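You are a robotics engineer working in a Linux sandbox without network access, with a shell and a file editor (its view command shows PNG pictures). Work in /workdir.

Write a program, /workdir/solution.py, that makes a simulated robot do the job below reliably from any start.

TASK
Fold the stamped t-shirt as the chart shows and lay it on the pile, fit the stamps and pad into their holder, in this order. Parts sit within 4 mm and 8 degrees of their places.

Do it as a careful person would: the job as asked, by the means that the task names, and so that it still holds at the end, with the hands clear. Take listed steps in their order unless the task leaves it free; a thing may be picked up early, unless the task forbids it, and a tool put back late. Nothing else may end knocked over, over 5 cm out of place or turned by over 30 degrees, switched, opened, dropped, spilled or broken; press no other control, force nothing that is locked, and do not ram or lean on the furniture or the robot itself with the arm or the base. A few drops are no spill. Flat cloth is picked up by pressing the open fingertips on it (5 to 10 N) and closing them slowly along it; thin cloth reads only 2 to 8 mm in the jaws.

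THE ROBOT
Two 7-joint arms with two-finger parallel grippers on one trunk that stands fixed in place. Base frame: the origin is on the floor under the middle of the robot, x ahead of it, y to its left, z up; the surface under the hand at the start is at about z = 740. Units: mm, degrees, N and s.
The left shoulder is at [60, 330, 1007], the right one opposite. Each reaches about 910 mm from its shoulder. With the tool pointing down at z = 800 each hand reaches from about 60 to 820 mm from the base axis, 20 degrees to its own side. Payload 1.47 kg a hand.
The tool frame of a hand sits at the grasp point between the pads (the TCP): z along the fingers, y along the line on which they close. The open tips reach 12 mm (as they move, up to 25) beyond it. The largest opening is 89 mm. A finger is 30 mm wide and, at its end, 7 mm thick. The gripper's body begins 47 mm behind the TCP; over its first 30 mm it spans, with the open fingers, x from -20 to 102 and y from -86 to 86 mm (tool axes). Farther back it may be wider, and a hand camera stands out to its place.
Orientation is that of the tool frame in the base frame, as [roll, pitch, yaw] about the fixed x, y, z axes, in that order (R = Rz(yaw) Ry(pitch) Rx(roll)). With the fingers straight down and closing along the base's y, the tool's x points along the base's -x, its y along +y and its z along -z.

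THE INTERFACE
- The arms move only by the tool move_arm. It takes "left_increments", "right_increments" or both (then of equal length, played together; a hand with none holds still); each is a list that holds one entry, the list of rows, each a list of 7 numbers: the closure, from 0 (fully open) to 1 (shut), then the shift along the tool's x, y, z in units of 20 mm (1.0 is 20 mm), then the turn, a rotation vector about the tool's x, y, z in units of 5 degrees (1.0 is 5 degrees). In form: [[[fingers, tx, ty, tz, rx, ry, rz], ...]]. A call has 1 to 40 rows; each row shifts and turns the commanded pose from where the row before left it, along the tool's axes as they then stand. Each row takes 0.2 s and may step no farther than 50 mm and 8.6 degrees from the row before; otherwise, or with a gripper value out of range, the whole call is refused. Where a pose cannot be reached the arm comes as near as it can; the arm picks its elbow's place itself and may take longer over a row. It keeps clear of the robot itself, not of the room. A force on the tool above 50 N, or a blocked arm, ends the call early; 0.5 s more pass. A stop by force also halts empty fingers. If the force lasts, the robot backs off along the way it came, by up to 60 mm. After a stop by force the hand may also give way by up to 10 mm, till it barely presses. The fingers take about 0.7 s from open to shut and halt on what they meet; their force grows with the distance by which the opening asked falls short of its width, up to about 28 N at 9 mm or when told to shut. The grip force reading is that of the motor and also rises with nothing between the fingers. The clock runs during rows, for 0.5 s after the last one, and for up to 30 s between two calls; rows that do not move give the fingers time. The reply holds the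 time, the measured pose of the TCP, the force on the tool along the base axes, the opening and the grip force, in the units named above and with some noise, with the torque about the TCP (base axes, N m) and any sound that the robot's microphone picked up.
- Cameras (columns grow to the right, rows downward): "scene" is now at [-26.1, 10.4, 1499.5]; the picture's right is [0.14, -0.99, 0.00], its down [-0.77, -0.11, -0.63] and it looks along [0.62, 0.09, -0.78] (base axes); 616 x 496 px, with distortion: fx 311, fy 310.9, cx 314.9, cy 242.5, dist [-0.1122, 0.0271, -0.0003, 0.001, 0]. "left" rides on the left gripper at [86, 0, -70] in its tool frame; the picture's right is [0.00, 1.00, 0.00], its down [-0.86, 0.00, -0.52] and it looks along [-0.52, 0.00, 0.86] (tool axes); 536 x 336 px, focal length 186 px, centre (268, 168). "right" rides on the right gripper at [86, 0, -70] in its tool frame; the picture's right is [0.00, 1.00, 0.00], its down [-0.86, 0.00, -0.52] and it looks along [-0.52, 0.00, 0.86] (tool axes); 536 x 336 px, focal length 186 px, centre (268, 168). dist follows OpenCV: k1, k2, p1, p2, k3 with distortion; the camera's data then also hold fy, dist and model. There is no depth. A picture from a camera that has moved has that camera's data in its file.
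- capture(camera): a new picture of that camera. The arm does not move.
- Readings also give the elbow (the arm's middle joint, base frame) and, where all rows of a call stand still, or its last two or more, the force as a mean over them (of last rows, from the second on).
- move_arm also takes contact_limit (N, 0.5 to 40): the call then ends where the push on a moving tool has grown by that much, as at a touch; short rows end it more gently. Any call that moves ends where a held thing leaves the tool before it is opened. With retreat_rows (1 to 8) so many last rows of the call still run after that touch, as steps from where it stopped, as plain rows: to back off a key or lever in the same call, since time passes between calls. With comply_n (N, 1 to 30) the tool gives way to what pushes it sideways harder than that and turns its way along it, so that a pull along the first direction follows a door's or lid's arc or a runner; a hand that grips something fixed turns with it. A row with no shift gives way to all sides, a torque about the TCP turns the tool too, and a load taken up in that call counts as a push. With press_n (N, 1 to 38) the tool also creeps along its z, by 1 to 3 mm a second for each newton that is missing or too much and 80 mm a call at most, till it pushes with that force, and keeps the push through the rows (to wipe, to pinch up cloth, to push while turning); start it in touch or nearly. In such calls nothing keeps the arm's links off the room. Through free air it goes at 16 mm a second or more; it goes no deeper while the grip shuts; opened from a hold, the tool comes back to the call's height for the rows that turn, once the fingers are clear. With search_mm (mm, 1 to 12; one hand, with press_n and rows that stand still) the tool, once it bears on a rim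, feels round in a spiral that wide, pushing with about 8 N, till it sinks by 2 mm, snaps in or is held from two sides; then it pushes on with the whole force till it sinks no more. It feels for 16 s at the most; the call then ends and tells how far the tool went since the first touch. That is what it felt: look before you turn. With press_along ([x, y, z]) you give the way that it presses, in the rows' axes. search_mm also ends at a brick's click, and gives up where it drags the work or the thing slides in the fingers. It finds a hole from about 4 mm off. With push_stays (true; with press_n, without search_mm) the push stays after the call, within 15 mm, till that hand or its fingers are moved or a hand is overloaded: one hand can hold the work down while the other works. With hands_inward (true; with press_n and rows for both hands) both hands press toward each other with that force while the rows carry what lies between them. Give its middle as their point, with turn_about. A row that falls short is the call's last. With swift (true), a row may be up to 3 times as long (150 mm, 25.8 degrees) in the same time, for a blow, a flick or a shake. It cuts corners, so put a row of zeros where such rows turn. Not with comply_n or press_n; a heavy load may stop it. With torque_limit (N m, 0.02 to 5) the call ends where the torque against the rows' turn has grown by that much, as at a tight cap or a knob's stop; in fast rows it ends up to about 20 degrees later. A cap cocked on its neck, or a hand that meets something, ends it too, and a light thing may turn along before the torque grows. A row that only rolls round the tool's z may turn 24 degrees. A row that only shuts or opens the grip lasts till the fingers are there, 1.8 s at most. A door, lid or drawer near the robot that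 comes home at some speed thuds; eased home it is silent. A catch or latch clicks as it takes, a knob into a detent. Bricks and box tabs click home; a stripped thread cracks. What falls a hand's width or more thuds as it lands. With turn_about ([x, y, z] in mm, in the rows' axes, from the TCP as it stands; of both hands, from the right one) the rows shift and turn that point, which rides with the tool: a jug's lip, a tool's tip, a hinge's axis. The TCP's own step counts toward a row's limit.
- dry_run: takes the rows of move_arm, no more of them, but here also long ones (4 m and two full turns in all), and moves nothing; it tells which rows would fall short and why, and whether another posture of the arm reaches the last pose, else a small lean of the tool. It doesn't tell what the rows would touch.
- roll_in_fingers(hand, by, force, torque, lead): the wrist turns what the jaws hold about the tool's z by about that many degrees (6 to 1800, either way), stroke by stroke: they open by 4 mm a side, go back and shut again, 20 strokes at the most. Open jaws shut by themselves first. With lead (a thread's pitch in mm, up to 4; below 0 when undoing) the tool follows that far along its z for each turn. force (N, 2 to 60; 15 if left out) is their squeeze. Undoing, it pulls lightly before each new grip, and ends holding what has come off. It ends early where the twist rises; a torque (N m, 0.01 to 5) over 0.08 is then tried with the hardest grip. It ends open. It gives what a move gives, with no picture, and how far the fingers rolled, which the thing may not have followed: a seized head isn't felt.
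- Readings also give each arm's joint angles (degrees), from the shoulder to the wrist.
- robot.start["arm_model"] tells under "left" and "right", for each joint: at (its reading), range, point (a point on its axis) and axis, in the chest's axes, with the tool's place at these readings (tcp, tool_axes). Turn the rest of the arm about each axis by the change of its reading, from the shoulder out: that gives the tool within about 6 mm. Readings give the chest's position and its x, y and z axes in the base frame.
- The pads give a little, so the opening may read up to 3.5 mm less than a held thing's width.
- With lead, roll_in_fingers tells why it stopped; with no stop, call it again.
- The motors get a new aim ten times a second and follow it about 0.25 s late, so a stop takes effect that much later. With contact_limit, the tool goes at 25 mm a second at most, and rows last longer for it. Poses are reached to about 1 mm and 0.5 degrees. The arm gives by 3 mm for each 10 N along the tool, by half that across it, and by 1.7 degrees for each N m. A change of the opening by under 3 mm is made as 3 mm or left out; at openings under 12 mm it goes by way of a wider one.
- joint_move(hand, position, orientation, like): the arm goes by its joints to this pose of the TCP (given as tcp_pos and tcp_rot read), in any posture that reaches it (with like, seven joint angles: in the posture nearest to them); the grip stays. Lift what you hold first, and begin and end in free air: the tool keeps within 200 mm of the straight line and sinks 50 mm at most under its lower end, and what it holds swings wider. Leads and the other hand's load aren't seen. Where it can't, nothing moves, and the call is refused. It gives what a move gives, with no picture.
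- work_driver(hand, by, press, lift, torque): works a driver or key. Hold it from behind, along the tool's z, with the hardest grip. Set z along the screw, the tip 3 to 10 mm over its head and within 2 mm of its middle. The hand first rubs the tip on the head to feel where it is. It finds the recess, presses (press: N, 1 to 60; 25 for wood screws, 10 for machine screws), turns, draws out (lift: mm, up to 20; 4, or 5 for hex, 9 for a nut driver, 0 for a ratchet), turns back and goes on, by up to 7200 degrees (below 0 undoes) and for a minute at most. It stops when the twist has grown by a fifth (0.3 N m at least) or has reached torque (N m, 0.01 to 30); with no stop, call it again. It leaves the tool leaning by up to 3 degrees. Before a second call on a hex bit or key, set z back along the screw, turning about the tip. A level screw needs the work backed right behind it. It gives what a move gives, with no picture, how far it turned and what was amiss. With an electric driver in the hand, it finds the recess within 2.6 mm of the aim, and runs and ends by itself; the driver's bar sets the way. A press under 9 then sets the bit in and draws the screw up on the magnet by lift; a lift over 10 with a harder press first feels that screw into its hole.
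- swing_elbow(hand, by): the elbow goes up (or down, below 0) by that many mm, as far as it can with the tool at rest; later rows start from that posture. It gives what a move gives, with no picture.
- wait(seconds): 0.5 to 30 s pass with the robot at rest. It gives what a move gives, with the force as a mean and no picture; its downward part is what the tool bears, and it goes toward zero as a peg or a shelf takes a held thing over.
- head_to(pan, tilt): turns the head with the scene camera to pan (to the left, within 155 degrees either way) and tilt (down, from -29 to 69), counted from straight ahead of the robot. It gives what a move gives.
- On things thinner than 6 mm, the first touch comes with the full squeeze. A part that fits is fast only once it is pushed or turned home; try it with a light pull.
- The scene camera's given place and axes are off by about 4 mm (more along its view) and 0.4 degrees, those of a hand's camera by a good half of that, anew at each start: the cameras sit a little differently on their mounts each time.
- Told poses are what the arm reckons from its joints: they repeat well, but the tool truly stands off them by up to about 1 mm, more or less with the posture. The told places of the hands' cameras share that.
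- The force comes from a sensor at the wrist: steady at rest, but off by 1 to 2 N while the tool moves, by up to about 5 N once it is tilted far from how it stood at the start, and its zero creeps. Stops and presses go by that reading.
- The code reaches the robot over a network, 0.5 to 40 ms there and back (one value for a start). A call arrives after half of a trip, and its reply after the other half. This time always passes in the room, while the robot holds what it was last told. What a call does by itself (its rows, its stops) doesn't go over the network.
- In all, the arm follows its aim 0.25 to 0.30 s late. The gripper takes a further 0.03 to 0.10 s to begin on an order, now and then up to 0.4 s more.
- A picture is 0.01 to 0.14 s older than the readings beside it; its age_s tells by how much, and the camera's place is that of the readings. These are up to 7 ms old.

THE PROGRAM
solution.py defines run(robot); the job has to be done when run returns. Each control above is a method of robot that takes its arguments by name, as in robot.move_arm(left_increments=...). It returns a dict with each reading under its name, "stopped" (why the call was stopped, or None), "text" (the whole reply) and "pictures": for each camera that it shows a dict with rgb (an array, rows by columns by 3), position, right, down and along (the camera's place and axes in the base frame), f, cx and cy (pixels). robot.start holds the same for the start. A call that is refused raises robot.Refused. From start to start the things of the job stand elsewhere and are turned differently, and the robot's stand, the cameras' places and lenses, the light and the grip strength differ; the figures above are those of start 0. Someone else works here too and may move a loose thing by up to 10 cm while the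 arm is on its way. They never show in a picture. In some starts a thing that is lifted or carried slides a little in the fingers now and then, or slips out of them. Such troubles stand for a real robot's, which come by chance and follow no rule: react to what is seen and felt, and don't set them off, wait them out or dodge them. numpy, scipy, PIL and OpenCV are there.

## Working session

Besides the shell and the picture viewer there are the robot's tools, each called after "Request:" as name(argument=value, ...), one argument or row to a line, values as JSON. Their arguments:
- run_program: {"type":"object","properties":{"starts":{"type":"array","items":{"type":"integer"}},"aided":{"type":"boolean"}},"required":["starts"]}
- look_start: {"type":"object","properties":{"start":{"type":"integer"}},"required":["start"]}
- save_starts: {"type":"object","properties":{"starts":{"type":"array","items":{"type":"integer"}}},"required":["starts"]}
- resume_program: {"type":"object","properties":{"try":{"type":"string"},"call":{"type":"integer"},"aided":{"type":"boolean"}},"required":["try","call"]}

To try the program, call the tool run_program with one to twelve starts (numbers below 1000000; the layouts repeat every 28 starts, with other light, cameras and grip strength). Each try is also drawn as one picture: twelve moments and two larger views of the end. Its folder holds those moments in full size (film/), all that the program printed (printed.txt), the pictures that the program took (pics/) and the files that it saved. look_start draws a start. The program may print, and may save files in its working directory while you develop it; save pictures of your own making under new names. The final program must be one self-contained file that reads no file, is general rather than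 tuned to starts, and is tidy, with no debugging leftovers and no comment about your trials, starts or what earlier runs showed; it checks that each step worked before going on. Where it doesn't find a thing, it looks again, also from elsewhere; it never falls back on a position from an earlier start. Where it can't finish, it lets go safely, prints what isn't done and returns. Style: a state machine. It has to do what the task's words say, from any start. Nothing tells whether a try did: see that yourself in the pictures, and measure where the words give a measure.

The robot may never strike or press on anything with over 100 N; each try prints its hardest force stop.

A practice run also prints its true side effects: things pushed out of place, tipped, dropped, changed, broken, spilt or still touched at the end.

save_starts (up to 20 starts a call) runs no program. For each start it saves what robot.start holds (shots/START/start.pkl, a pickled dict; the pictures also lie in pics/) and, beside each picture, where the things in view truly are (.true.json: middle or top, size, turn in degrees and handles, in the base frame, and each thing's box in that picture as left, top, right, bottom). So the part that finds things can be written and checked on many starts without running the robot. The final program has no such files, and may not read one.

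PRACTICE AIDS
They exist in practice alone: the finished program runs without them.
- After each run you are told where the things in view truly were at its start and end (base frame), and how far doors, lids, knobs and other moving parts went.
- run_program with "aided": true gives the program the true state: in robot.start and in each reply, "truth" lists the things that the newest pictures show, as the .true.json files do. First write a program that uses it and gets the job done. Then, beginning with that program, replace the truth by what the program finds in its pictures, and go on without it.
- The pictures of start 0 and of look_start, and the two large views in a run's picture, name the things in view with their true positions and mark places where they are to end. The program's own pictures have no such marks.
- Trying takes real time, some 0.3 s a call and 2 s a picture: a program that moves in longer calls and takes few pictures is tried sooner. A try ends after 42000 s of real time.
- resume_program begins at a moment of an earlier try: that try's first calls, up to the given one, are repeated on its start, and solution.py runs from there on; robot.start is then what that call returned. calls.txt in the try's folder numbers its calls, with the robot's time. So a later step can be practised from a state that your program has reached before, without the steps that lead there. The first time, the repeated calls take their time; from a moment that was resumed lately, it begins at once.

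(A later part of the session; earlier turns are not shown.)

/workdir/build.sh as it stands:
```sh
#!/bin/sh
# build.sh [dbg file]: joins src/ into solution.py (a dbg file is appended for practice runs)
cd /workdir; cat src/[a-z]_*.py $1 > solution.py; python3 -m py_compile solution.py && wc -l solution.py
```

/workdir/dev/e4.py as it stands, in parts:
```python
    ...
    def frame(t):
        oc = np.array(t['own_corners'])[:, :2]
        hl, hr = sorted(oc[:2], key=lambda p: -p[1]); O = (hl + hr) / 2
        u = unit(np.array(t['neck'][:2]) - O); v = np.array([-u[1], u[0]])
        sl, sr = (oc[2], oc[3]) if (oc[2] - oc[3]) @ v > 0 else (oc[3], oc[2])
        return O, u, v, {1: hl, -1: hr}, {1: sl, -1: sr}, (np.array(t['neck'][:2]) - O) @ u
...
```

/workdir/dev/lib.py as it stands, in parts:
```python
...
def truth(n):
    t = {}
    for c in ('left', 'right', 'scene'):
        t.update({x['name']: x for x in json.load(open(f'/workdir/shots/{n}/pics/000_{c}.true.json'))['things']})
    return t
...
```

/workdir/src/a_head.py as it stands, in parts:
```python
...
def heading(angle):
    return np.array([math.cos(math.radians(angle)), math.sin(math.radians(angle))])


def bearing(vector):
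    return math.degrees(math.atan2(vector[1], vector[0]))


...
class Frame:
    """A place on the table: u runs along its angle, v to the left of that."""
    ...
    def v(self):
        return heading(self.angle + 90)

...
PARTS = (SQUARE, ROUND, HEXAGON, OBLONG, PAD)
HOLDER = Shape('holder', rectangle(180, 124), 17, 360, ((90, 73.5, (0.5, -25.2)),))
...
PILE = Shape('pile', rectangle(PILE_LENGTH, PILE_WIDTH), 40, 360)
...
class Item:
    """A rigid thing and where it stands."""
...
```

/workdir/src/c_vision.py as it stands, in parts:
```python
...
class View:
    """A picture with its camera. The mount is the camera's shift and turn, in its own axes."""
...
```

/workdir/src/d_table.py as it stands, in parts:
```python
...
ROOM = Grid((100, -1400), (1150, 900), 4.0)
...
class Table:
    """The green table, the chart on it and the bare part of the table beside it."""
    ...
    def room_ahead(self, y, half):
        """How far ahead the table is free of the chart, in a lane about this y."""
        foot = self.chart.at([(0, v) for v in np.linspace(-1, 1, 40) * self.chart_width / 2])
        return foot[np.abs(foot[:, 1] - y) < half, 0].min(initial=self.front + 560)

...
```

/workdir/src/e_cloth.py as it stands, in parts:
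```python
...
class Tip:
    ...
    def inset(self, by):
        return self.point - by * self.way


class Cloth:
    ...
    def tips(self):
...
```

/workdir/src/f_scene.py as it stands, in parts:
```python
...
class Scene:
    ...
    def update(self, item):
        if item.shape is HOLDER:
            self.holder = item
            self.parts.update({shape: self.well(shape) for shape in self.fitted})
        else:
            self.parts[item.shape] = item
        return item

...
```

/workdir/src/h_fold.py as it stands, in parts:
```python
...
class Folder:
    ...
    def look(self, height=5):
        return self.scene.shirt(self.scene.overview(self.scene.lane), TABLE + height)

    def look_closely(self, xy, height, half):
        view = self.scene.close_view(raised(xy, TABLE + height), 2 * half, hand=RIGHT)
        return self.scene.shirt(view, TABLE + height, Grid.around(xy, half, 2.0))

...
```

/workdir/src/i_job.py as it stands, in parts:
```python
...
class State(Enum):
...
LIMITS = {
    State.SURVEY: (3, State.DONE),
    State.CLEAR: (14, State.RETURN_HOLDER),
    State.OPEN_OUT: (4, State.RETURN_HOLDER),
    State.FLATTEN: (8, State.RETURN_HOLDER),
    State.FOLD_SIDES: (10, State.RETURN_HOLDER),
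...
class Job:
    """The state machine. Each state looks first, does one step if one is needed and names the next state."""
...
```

View /workdir/tmp/b.png

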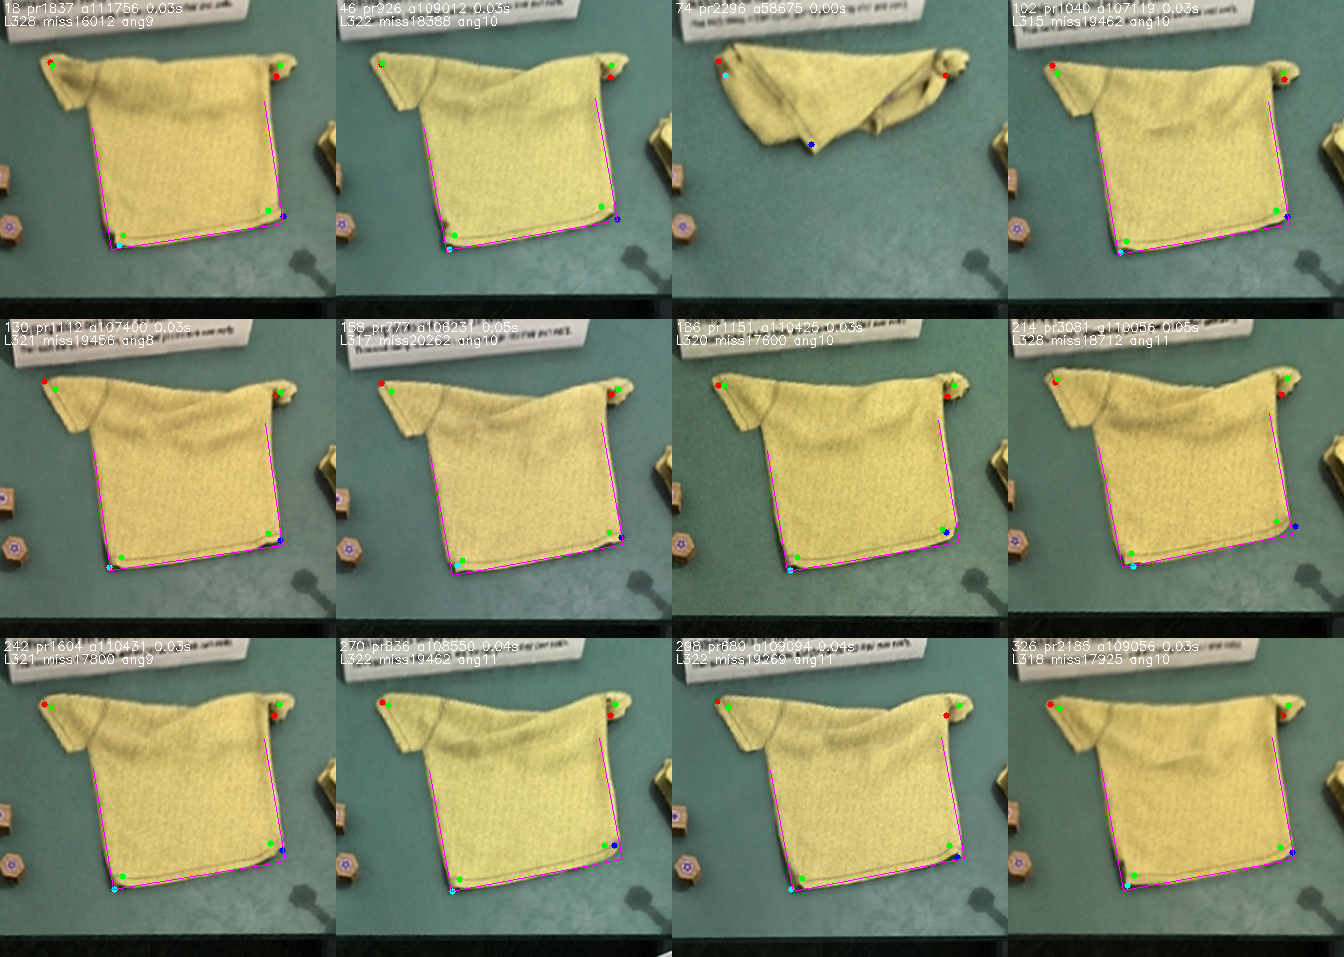

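View /workdir/tmp/a.png

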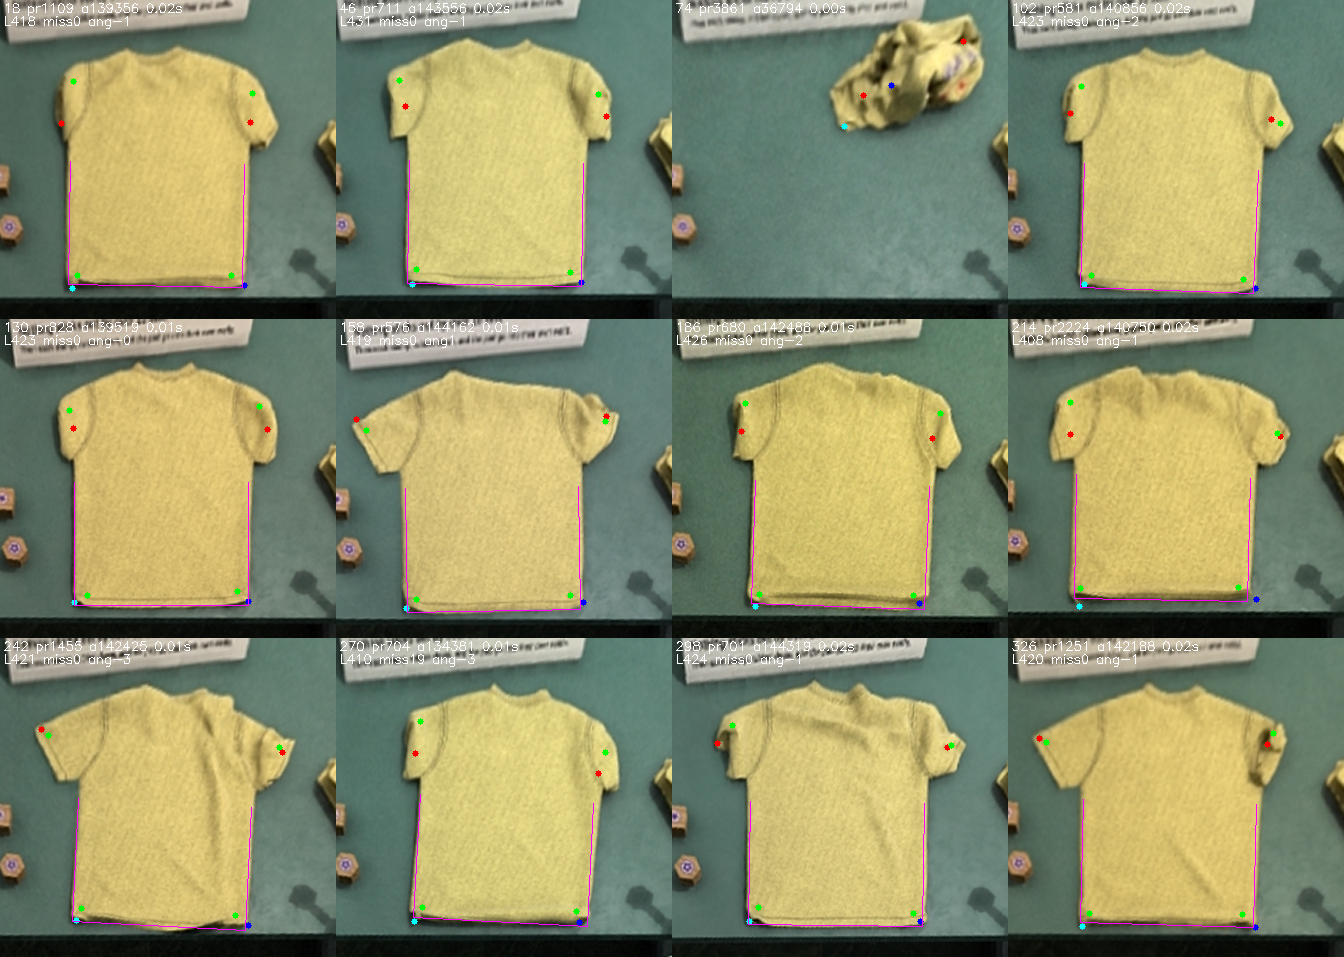

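```bash
cd /workdir
cat > dev/log.py <<'EOF'


import sys, time, json, pickle, traceback, copy, base64, zlib
T0 = time.time()
def LOG(*a):
    with open('log.txt', 'a') as f: print(*a, file=f)
def r0(x): return np.round(np.asarray(x, float)).astype(int).tolist()
class Spy:
    def __init__(s, robot): s.r = robot; s.start = robot.start; s.Refused = robot.Refused; s.n = 0; s.t = robot.start['t']; s.keep(robot.start)
    def keep(s, r):
        if r.get('truth'):
            with open('truth.jsonl', 'a') as f: f.write(json.dumps({'n': s.n, 'things': r['truth']}) + '\n')
    def __getattr__(s, k):
        def call(**kw):
            s.n += 1; f = sys._getframe(1); who = []
            while f and len(who) < 4:
                if f.f_code.co_name not in ('call', 'follow', 'move', 'run', '<module>', 'look', 'wrapped') and f.f_globals is globals(): who.append(f.f_code.co_name)
                f = f.f_back
            who = '<'.join(who)
            try: r = getattr(s.r, k)(**kw)
            except s.Refused as e:
                LOG(s.n, who, k, 'REFUSED', e); raise
            s.keep(r)
            if k == 'capture':
                t = [x for x in r.get('truth') or [] if 'own_corners' in x]
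                LOG(s.n, who, 'PIC', kw['camera'], *([r0(t[0]['own_corners']), 'neck', r0(t[0]['neck']), 'top', t[0]['top_z']] if t and 'neck' in t[0] else []))
            else:
                s.t = r['t']; hands = [h for h in HANDS if h + '_increments' in kw or kw.get('hand') == h]
                LOG(s.n, who, k if k != 'move_arm' else len(kw[hands[0] + '_increments'][0]), f"t{r['t']:.0f} R{time.time() - T0:.0f}",
                    *[f"{h[0]}{r0(r[h + '_tcp_pos'])} j7:{r[h + '_joint angles'][6]:.0f} o{r[h + '_opening']} F{r0(r[h + '_contact_force'])}" for h in hands], 'STOP ' + str(r['stopped'])[:90] if r['stopped'] else '')
            return r
        return call
def snapshot(job):
    sights = [(z, w, [((v.camera, {k: x for k, x in v.picture.items() if k != 'rgb'}), p) for v, p in vs]) for z, w, vs in job.eyes.sightings]
    item = lambda i: i and (i.shape.name, i.frame.origin, i.frame.angle, i.foot)
    fr = lambda f: f and (f.origin, f.angle)
    sc = job.scene; t = sc.table
    return dict(mounts=job.eyes.mounts, colours=job.eyes.colours, sights=sights, trued=job.eyes.trued,
                table=t and (t.front, t.left, t.right, fr(t.chart), t.chart_width, np.packbits(t.spare)), lane=sc.lane, heap=sc.heap,
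                holder=item(sc.holder), pile=item(sc.pile), parts=[item(i) for i in sc.parts.values()], fitted=[s.name for s in sc.fitted],
                homes=[item(i) for i in sc.homes.values()], hem=fr(job.folder.hem), packet=fr(job.folder.packet), length=job.folder.length,
                asked=job.arms.asked, job={k: v for k, v in vars(job).items() if isinstance(v, (bool, int, float, list))})
def restore(job, d):
    shapes = {s.name: s for s in (*PARTS, HOLDER, PILE)}
    item = lambda i: i and Item(shapes[i[0]], Frame(i[1], i[2]), i[3])
    fr = lambda f: f and Frame(*f)
    e, sc = job.eyes, job.scene; e.mounts, e.colours, e.trued = d['mounts'], d['colours'], d['trued']
    e.sightings = [(z, w, [(View(c, p, e.mounts[c]), px) for (c, p), px in vs]) for z, w, vs in d['sights']]
    t = d['table']; sc.table = Table(t[0], t[1], t[2], fr(t[3]), t[4], np.unpackbits(t[5])[:ROOM.shape[0] * ROOM.shape[1]].reshape(ROOM.shape) > 0)
    sc.lane, sc.heap, sc.holder, sc.pile = d['lane'], d['heap'], item(d['holder']), item(d['pile'])
    sc.parts = {i.shape: i for i in map(item, d['parts'])}; sc.fitted = {shapes[n] for n in d['fitted']}; sc.homes = {i.shape: i for i in map(item, d['homes'])}
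    job.folder.hem, job.folder.packet, job.folder.length = fr(d['hem']), fr(d['packet']), d['length']
    vars(job).update(d['job']); job.arms.asked = d['asked']
def watched(job, spy):
    def wrapper(state, step):
        def wrapped():
            LOG('==', state.name, 'call', spy.n, 't', round(spy.t)); pickle.dump((state.name, snapshot(job)), open(f'state_{spy.n}.pkl', 'wb'))
            try: return step()
            except Trouble as e:
                LOG('!! TROUBLE', e); raise
        return wrapped
    for state in LIMITS: setattr(job, state.name.lower(), wrapper(state, getattr(job, state.name.lower())))
def traced(cls, name, show):
    f = getattr(cls, name)
    def wrapped(*a, **k):
        r = f(*a, **k)
        try: LOG('  ..', name, show(r, *a))
        except Exception as e: LOG('  ..', name, 'log error', e)
        return r
    setattr(cls, name, wrapped)
FR = lambda f: f and f'({f.origin[0]:.1f},{f.origin[1]:.1f},{f.angle:.1f})'
IT = lambda i: i and i.shape.name.split()[0] + FR(i.frame)
traced(Carrier, 'sight', lambda r, *a: IT(r))
traced(Carrier, 'plan', lambda r, s, i, g, p: r and (IT(i), IT(r[1]), r[0].hand, r[0].closing, r[0].lean))
traced(Scene, 'sight_pile', lambda r, *a: IT(r))
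traced(Scene, 'survey', lambda r, s: (r0([s.table.front, s.table.left, s.table.room_ahead(s.lane, 275), s.lane]), IT(s.holder), IT(s.pile), [IT(i) for i in s.parts.values()]))
traced(Cloth, 'hem', lambda r, *a: FR(r))
traced(Cloth, 'packet', lambda r, *a: (FR(r[0]), r0(r[1])))
traced(Cloth, 'tips', lambda r, *a: [(r0(t.point), round(bearing(t.way)), round(float(t.bulk), 2)) for t in r])
RESUME = None
def prepare(job): pass
def run(robot):
    spy = Spy(robot)
    if RESUME:
        name, d = pickle.loads(zlib.decompress(base64.b64decode(RESUME)))
        spy.start = dict(robot.start, **robot.wait(seconds=0.5)); spy.start['pictures'] = {}; spy.n = 1
    job = Job(spy); prepare(job); watched(job, spy)
    try:
        if RESUME: restore(job, d); job.run(State[name])
        else: job.run()
    except Exception:
        LOG(traceback.format_exc()); print(traceback.format_exc()[-500:])
    LOG('== END t', spy.t, 'real', round(time.time() - T0))
EOF
cat > dev/rigid.py <<'EOF'


def prepare(job):
    def open_out():
        f = job.folder
        rough = max(f.look(30).tips(), key=lambda tip: tip.point @ heading(-40))
        f.look_closely(rough.inset(20), 25, 130).tips()
        f.packet = Frame(np.array([600, min(job.scene.lane, job.scene.heap[:, 1].min() + 90)]))
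        return State.FETCH_PILE
    job.open_out = open_out
    job.stack = lambda: State.RETURN_PILE
EOF
./build.sh "dev/log.py dev/rigid.py"
```

```text
1678 solution.py
```

Request:
run_program(
  starts=[28,46],
  aided=true,
)

```text
start 28: the program ran to its end; ended at 476 s after 324 calls; force stops 0; side effects: none; picture: runs/012_start28/film.png
truly, at the start (base frame, mm): stamped t-shirt middle [640.0, -99.0, 766.0], its own corners (two of the hem, then the upper outer ends) [[656.0, -109.0, 741.0], [634.0, -46.0, 741.0], [620.0, -6.0, 745.0], [689.0, -185.0, 741.0]], the middle of its top edge [663.0, 13.0, 741.0], 24% lying open; stamp holder middle [731.0, 253.0, 748.0], turned -22.0 degrees; round fabric stamp middle [444.0, 209.0, 754.0], turned 49.0 degrees; square fabric stamp middle [378.0, 183.0, 754.0], turned -101.0 degrees; hexagon fabric stamp middle [569.0, 125.0, 754.0], turned 145.0 degrees; oblong fabric stamp middle [471.0, 77.0, 754.0], turned 151.0 degrees; fabric ink pad middle [424.0, 300.0, 751.0], turned -80.0 degrees
truly, at the end (base frame, mm): stamped t-shirt middle [640.0, -99.0, 766.0], its own corners (two of the hem, then the upper outer ends) [[656.0, -109.0, 741.0], [634.0, -46.0, 741.0], [620.0, -6.0, 745.0], [689.0, -185.0, 741.0]], the middle of its top edge [663.0, 13.0, 741.0], 24% lying open; stamp holder middle [731.0, 252.0, 748.0], turned -22.0 degrees; round fabric stamp middle [689.0, 303.0, 762.0], turned 56.0 degrees; square fabric stamp middle [743.0, 282.0, 762.0], turned -112.0 degrees; hexagon fabric stamp middle [667.0, 246.0, 762.0], turned 158.0 degrees; oblong fabric stamp middle [721.0, 227.0, 762.0], turned 158.0 degrees; fabric ink pad middle [783.0, 231.0, 759.0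], turned -22.0 degrees
Trying to fit the stamps and the pad: the holder is not where it was
Not done: fit the stamps and the pad

start 46: the program ran to its end; ended at 95 s after 63 calls; force stops 3, the hardest at 50 N; side effects: none; picture: runs/012_start46/film.png
truly, at the start (base frame, mm): stamped t-shirt middle [615.0, -124.0, 766.0], its own corners (two of the hem, then the upper outer ends) [[629.0, -136.0, 741.0], [616.0, -70.0, 741.0], [607.0, -29.0, 745.0], [653.0, -215.0, 741.0]], the middle of its top edge [652.0, -15.0, 741.0], 24% lying open; stamp holder middle [682.0, 264.0, 748.0], turned -105.0 degrees; round fabric stamp middle [365.0, 393.0, 754.0], turned -43.0 degrees; square fabric stamp middle [495.0, 125.0, 754.0], turned 86.0 degrees; hexagon fabric stamp middle [408.0, 104.0, 754.0], turned -127.0 degrees; oblong fabric stamp middle [434.0, 208.0, 754.0], turned 48.0 degrees; fabric ink pad middle [411.0, 295.0, 751.0], turned 36.0 degrees
truly, at the end (base frame, mm): stamped t-shirt middle [615.0, -124.0, 766.0], its own corners (two of the hem, then the upper outer ends) [[629.0, -136.0, 741.0], [616.0, -70.0, 741.0], [607.0, -29.0, 745.0], [653.0, -215.0, 741.0]], the middle of its top edge [652.0, -15.0, 741.0], 24% lying open; stamp holder middle [682.0, 264.0, 748.0], turned -105.0 degrees; round fabric stamp middle [365.0, 393.0, 754.0], turned -43.0 degrees; square fabric stamp middle [495.0, 125.0, 754.0], turned 86.0 degrees; hexagon fabric stamp middle [408.0, 104.0, 754.0], turned -127.0 degrees; oblong fabric stamp middle [434.0, 208.0, 754.0], turned 48.0 degrees; fabric ink pad middle [411.0, 295.0, 751.0], turned 36.0 degrees; folded t-shirt middle [526.0, -563.0, 771.0], turned -61.0 degrees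; folded t-shirt middle [533.0, -559.0, 750.0], turned -64.0 degrees
Trying to find the things of the job: stopped in row 5 (right hand): the force on the tool passed its limit at 50 N (the readings are from after the stop); the commanded pose is now the measured one
Trying to find the things of the job: stopped in row 3 (right hand): the force on the tool passed its limit at 50 N (the readings are from after the stop); the commanded pose is now the measured one
Trying to find the things of the job: stopped in row 3 (right hand): the force on the tool passed its limit at 50 N (the readings are from after the stop); the commanded pose is now the measured one
Not done: find the things of the job
```

```bash
cd /workdir; ls runs/012_start46 runs/012_start46/pics | head -40; sed -n 1,32p runs/012_start46/log.txt | cut -c1-220; grep -E '^(==|!!|  \.\.)' runs/012_start28/log.txt | cut -c1-200
```

```text
runs/012_start46:
calls.txt
film
film.png
log.txt
pics
printed.txt
solution.py
state_0.pkl
state_22.pkl
state_41.pkl
truth.jsonl

runs/012_start46/pics:
000_left.json
000_left.png
000_right.json
000_right.png
000_scene.json
000_scene.png
006_scene.json
006_scene.png
008_right.json
008_right.png
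011_right.json
011_right.png
015_left.json
015_left.png
017_left.json
017_left.png
020_left.json
020_left.png
023_right.json
023_right.png
032_scene.json
032_scene.png
034_right.json
034_right.png
037_right.json
037_right.png
== SURVEY call 0 t 0
1 travel<rest<survey<survey 12 t4 R9 l[170, 680, 904] j7:-110 o88.8 F[0, 0, 0] r[171, -679, 905] j7:-124 o88.8 F[0, 0, 0] 
2 survey<survey swing_elbow t5 R12 l[170, 680, 903] j7:-136 o88.8 F[0, 0, 0] 
3 survey<survey swing_elbow t7 R17 r[171, -680, 904] j7:-140 o88.8 F[0, 0, 0] 
4 look_toward<overview<survey<survey head_to t8 R20 
5 look_toward<overview<survey<survey PIC scene [[629, -136, 741], [616, -70, 741], [607, -29, 745], [653, -215, 741]] neck [652, -15, 741] top 813.0
6 travel<close_view<survey_pile<survey 13 t12 R31 r[531, -550, 1028] j7:93 o88.8 F[0, 0, 0] 
7 close_view<survey_pile<survey<survey PIC right [[629, -136, 741], [616, -70, 741], [607, -29, 745], [653, -215, 741]] neck [652, -15, 741] top 813.0
8 travel<close_view<survey_pile<survey 12 t16 R39 r[526, -565, 1030] j7:-85 o88.8 F[0, 0, 0] 
9 close_view<survey_pile<survey<survey PIC right [[629, -136, 741], [616, -70, 741], [607, -29, 745], [653, -215, 741]] neck [652, -15, 741] top 813.0
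10 travel<rest<close_view<sight_twice 8 t18 R46 r[169, -679, 902] j7:-94 o88.8 F[0, 0, 0] 
11 travel<close_view<sight_twice<survey 12 t21 R52 l[690, 251, 921] j7:86 o88.8 F[0, 0, 0] 
12 close_view<sight_twice<survey<survey PIC left [[629, -136, 741], [616, -70, 741], [607, -29, 745], [653, -215, 741]] neck [652, -15, 741] top 813.0
13 travel<close_view<sight_twice<survey 13 t24 R61 l[682, 291, 925] j7:-88 o88.8 F[0, 0, 0] 
14 close_view<sight_twice<survey<survey PIC left [[629, -136, 741], [616, -70, 741], [607, -29, 745], [653, -215, 741]] neck [652, -15, 741] top 813.0
15 travel<close_view<survey_parts<survey 6 t27 R67 l[414, 328, 884] j7:-99 o88.8 F[0, 0, 0] 
16 close_view<survey_parts<survey<survey PIC left [[629, -136, 741], [616, -70, 741], [607, -29, 745], [653, -215, 741]] neck [652, -15, 741] top 813.0
17 travel<rest<close_view<survey_parts 9 t29 R75 l[171, 682, 905] j7:-88 o88.8 F[0, -1, 0] 
18 travel<close_view<survey_parts<survey 5 t31 R79 r[318, -600, 884] j7:-102 o88.8 F[0, 0, 0] 
19 close_view<survey_parts<survey<survey PIC right [[629, -136, 741], [616, -70, 741], [607, -29, 745], [653, -215, 741]] neck [652, -15, 741] top 813.0
20 travel<close_view<survey_parts<survey 5 t32 R83 r[311, -790, 884] j7:-89 o88.8 F[0, 1, 0] STOP stopped in row 5 (right hand): the force on the tool passed its limit at 50 N (the reading
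!! TROUBLE stopped in row 5 (right hand): the force on the tool passed its limit at 50 N (the readings are from after the stop); the commanded pose is now the measured one
21 let_go 1 t33 R86 l[172, 681, 906] j7:-88 o88.8 F[0, 0, 0] r[311, -790, 884] j7:-89 o88.8 F[0, 1, 0] 
22 let_go 3 t35 R89 l[172, 681, 906] j7:-88 o60.0 F[0, 0, 0] r[312, -790, 884] j7:-89 o59.5 F[0, 0, 0] 
== SURVEY call 22 t 35
23 travel<rest<survey<survey 5 t36 R92 r[170, -680, 903] j7:-97 o59.5 F[-1, 0, 0] 
24 survey<survey swing_elbow t37 R94 l[172, 680, 906] j7:-88 o60.0 F[0, 0, 0] 
25 survey<survey swing_elbow t38 R96 r[170, -680, 904] j7:-98 o59.5 F[0, 0, 0] 
26 look_toward<overview<survey<survey PIC scene [[629, -136, 741], [616, -70, 741], [607, -29, 745], [653, -215, 741]] neck [652, -15, 741] top 813.0
27 travel<close_view<survey_pile<survey 10 t41 R106 r[526, -562, 1028] j7:96 o88.8 F[0, 0, 0] 
28 close_view<survey_pile<survey<survey PIC right [[629, -136, 741], [616, -70, 741], [607, -29, 745], [653, -215, 741]] neck [652, -15, 741] top 813.0
29 travel<close_view<survey_pile<survey 12 t44 R113 r[527, -564, 1028] j7:-76 o88.8 F[0, 0, 0] 
== SURVEY call 0 t 0
  .. survey ([352, 600, 842, 12], 'holder(731.5,252.3,-21.8)', 'pile(529.8,-400.2,-20.8)', ['ink(424.9,299.3,-79.5)', 'square(379.1,181.9,-11.3)', 'round(446.2,208.3,-18.0)', 'hexagon(569.8,123.8,25.6
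== CLEAR call 22 t 32
  .. plan ('square(379.1,181.9,-11.3)', 'square(388.0,376.0,-11.3)', 'left', 180.0, 0)
  .. sight square(379.1,182.4,-11.3)
  .. sight square(388.7,376.3,-11.3)
== CLEAR call 35 t 47
  .. plan ('hexagon(569.8,123.8,25.6)', 'hexagon(564.0,328.0,25.6)', 'left', 120.0, 0)
  .. sight hexagon(570.5,124.5,25.5)
  .. sight hexagon(564.9,327.2,25.1)
== CLEAR call 48 t 64
  .. plan ('holder(731.5,252.3,-21.8)', 'holder(724.0,360.0,0.0)', 'left', 270, 0)
  .. sight holder(730.3,252.7,-21.8)
  .. sight holder(723.8,359.1,0.1)
== CLEAR call 61 t 80
  .. plan ('round(446.2,208.3,-18.0)', 'round(500.0,360.0,-18.0)', 'left', 60.0, 0)
  .. sight round(445.4,206.6,-18.0)
  .. sight round(499.0,358.9,-18.0)
== CLEAR call 74 t 98
  .. plan ('oblong(471.6,76.1,-28.7)', 'oblong(548.0,424.0,-28.7)', 'left', 180.0, 0)
  .. sight oblong(472.1,76.6,-28.6)
  .. sight oblong(549.4,424.0,-28.8)
== CLEAR call 87 t 117
  .. plan ('ink(424.9,299.3,-79.5)', 'ink(436.0,456.0,-79.5)', 'left', 0.0, 0)
  .. sight ink(423.5,299.2,-79.7)
  .. sight ink(436.1,455.3,-79.5)
== CLEAR call 100 t 132
== OPEN_OUT call 100 t 132
  .. tips [([607, 38], 111, 0.27), ([522, -42], 150, 0.36), ([720, -195], -36, 0.38), ([617, -200], -112, 0.42)]
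  .. tips [([707, -209], -60, 0.28), ([713, -67], 52, 0.3), ([633, -205], -104, 0.37)]
== FETCH_PILE call 105 t 139
  .. sight_pile pile(529.8,-400.4,-21.0)
== FETCH_PILE call 111 t 156
  .. sight_pile pile(479.1,-399.0,-178.6)
== STACK call 113 t 158
== RETURN_PILE call 113 t 158
  .. sight_pile pile(479.1,-399.1,-178.6)
== RETURN_PILE call 119 t 172
  .. sight_pile pile(539.1,-404.3,-31.7)
== RETURN_PILE call 125 t 183
  .. sight_pile pile(530.8,-401.8,-28.0)
== RETURN_PILE call 131 t 191
  .. sight_pile pile(529.7,-401.7,-27.7)
== RETURN_PILE call 137 t 200
  .. sight_pile pile(531.6,-400.0,-24.6)
== RETURN_HOLDER call 139 t 201
  .. plan ('holder(723.8,359.1,0.1)', 'holder(730.3,252.7,-21.8)', 'left', 270, 0)
  .. sight holder(724.1,359.1,0.1)
  .. sight holder(731.0,252.3,-21.5)
== RETURN_HOLDER call 153 t 221
== FIT call 153 t 221
  .. plan ('square(388.7,376.3,-11.3)', 'square(742.8,280.9,-21.5)', 'left', 0.0, 0)
  .. sight square(387.3,373.7,-11.3)
  .. sight holder(731.0,250.2,-21.6)
  .. sight square(742.4,279.9,-22.0)
  .. sight holder(731.3,250.4,-21.6)
== FIT call 168 t 239
  .. plan ('hexagon(564.9,327.2,25.1)', 'hexagon(666.8,245.0,38.4)', 'left', 240.0, 0)
  .. sight hexagon(562.8,326.8,25.3)
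  .. sight holder(730.5,252.1,-21.9)
  .. sight hexagon(666.2,245.6,38.2)
  .. sight holder(731.0,252.3,-21.7)
== FIT call 183 t 255
  .. plan ('ink(436.1,455.3,-79.5)', 'ink(783.2,230.8,-21.7)', 'left', 270.0, -8)
  .. sight ink(437.5,456.4,-79.2)
!! TROUBLE the holder is not where it was
== FIT call 195 t 274
  .. plan ('round(498.9,360.5,-29.4)', 'round(689.7,301.0,-21.4)', 'left', 0.0, 0)
  .. sight round(497.6,359.5,-29.4)
  .. sight holder(731.9,251.3,-21.7)
  .. sight round(688.8,301.5,-21.7)
  .. sight holder(732.1,250.9,-21.5)
== FIT call 222 t 309
  .. plan ('oblong(548.5,423.1,-28.8)', 'oblong(722.6,225.0,-21.8)', 'left', 0.0, 0)
  .. sight oblong(547.2,422.6,-28.7)
  .. sight holder(731.2,252.0,-21.8)
  .. sight oblong(720.6,225.9,-22.2)
  .. sight holder(731.3,251.7,-21.7)
== FIT call 245 t 338
== FIT call 251 t 348
== FIT call 257 t 358
== FIT call 263 t 368
== FIT call 269 t 378
== FIT call 275 t 388
== FIT call 281 t 399
== FIT call 287 t 409
== FIT call 293 t 419
== FIT call 299 t 429
== FIT call 305 t 439
== FIT call 311 t 450
== FIT call 317 t 461
== END t 475.8 real 1468
```

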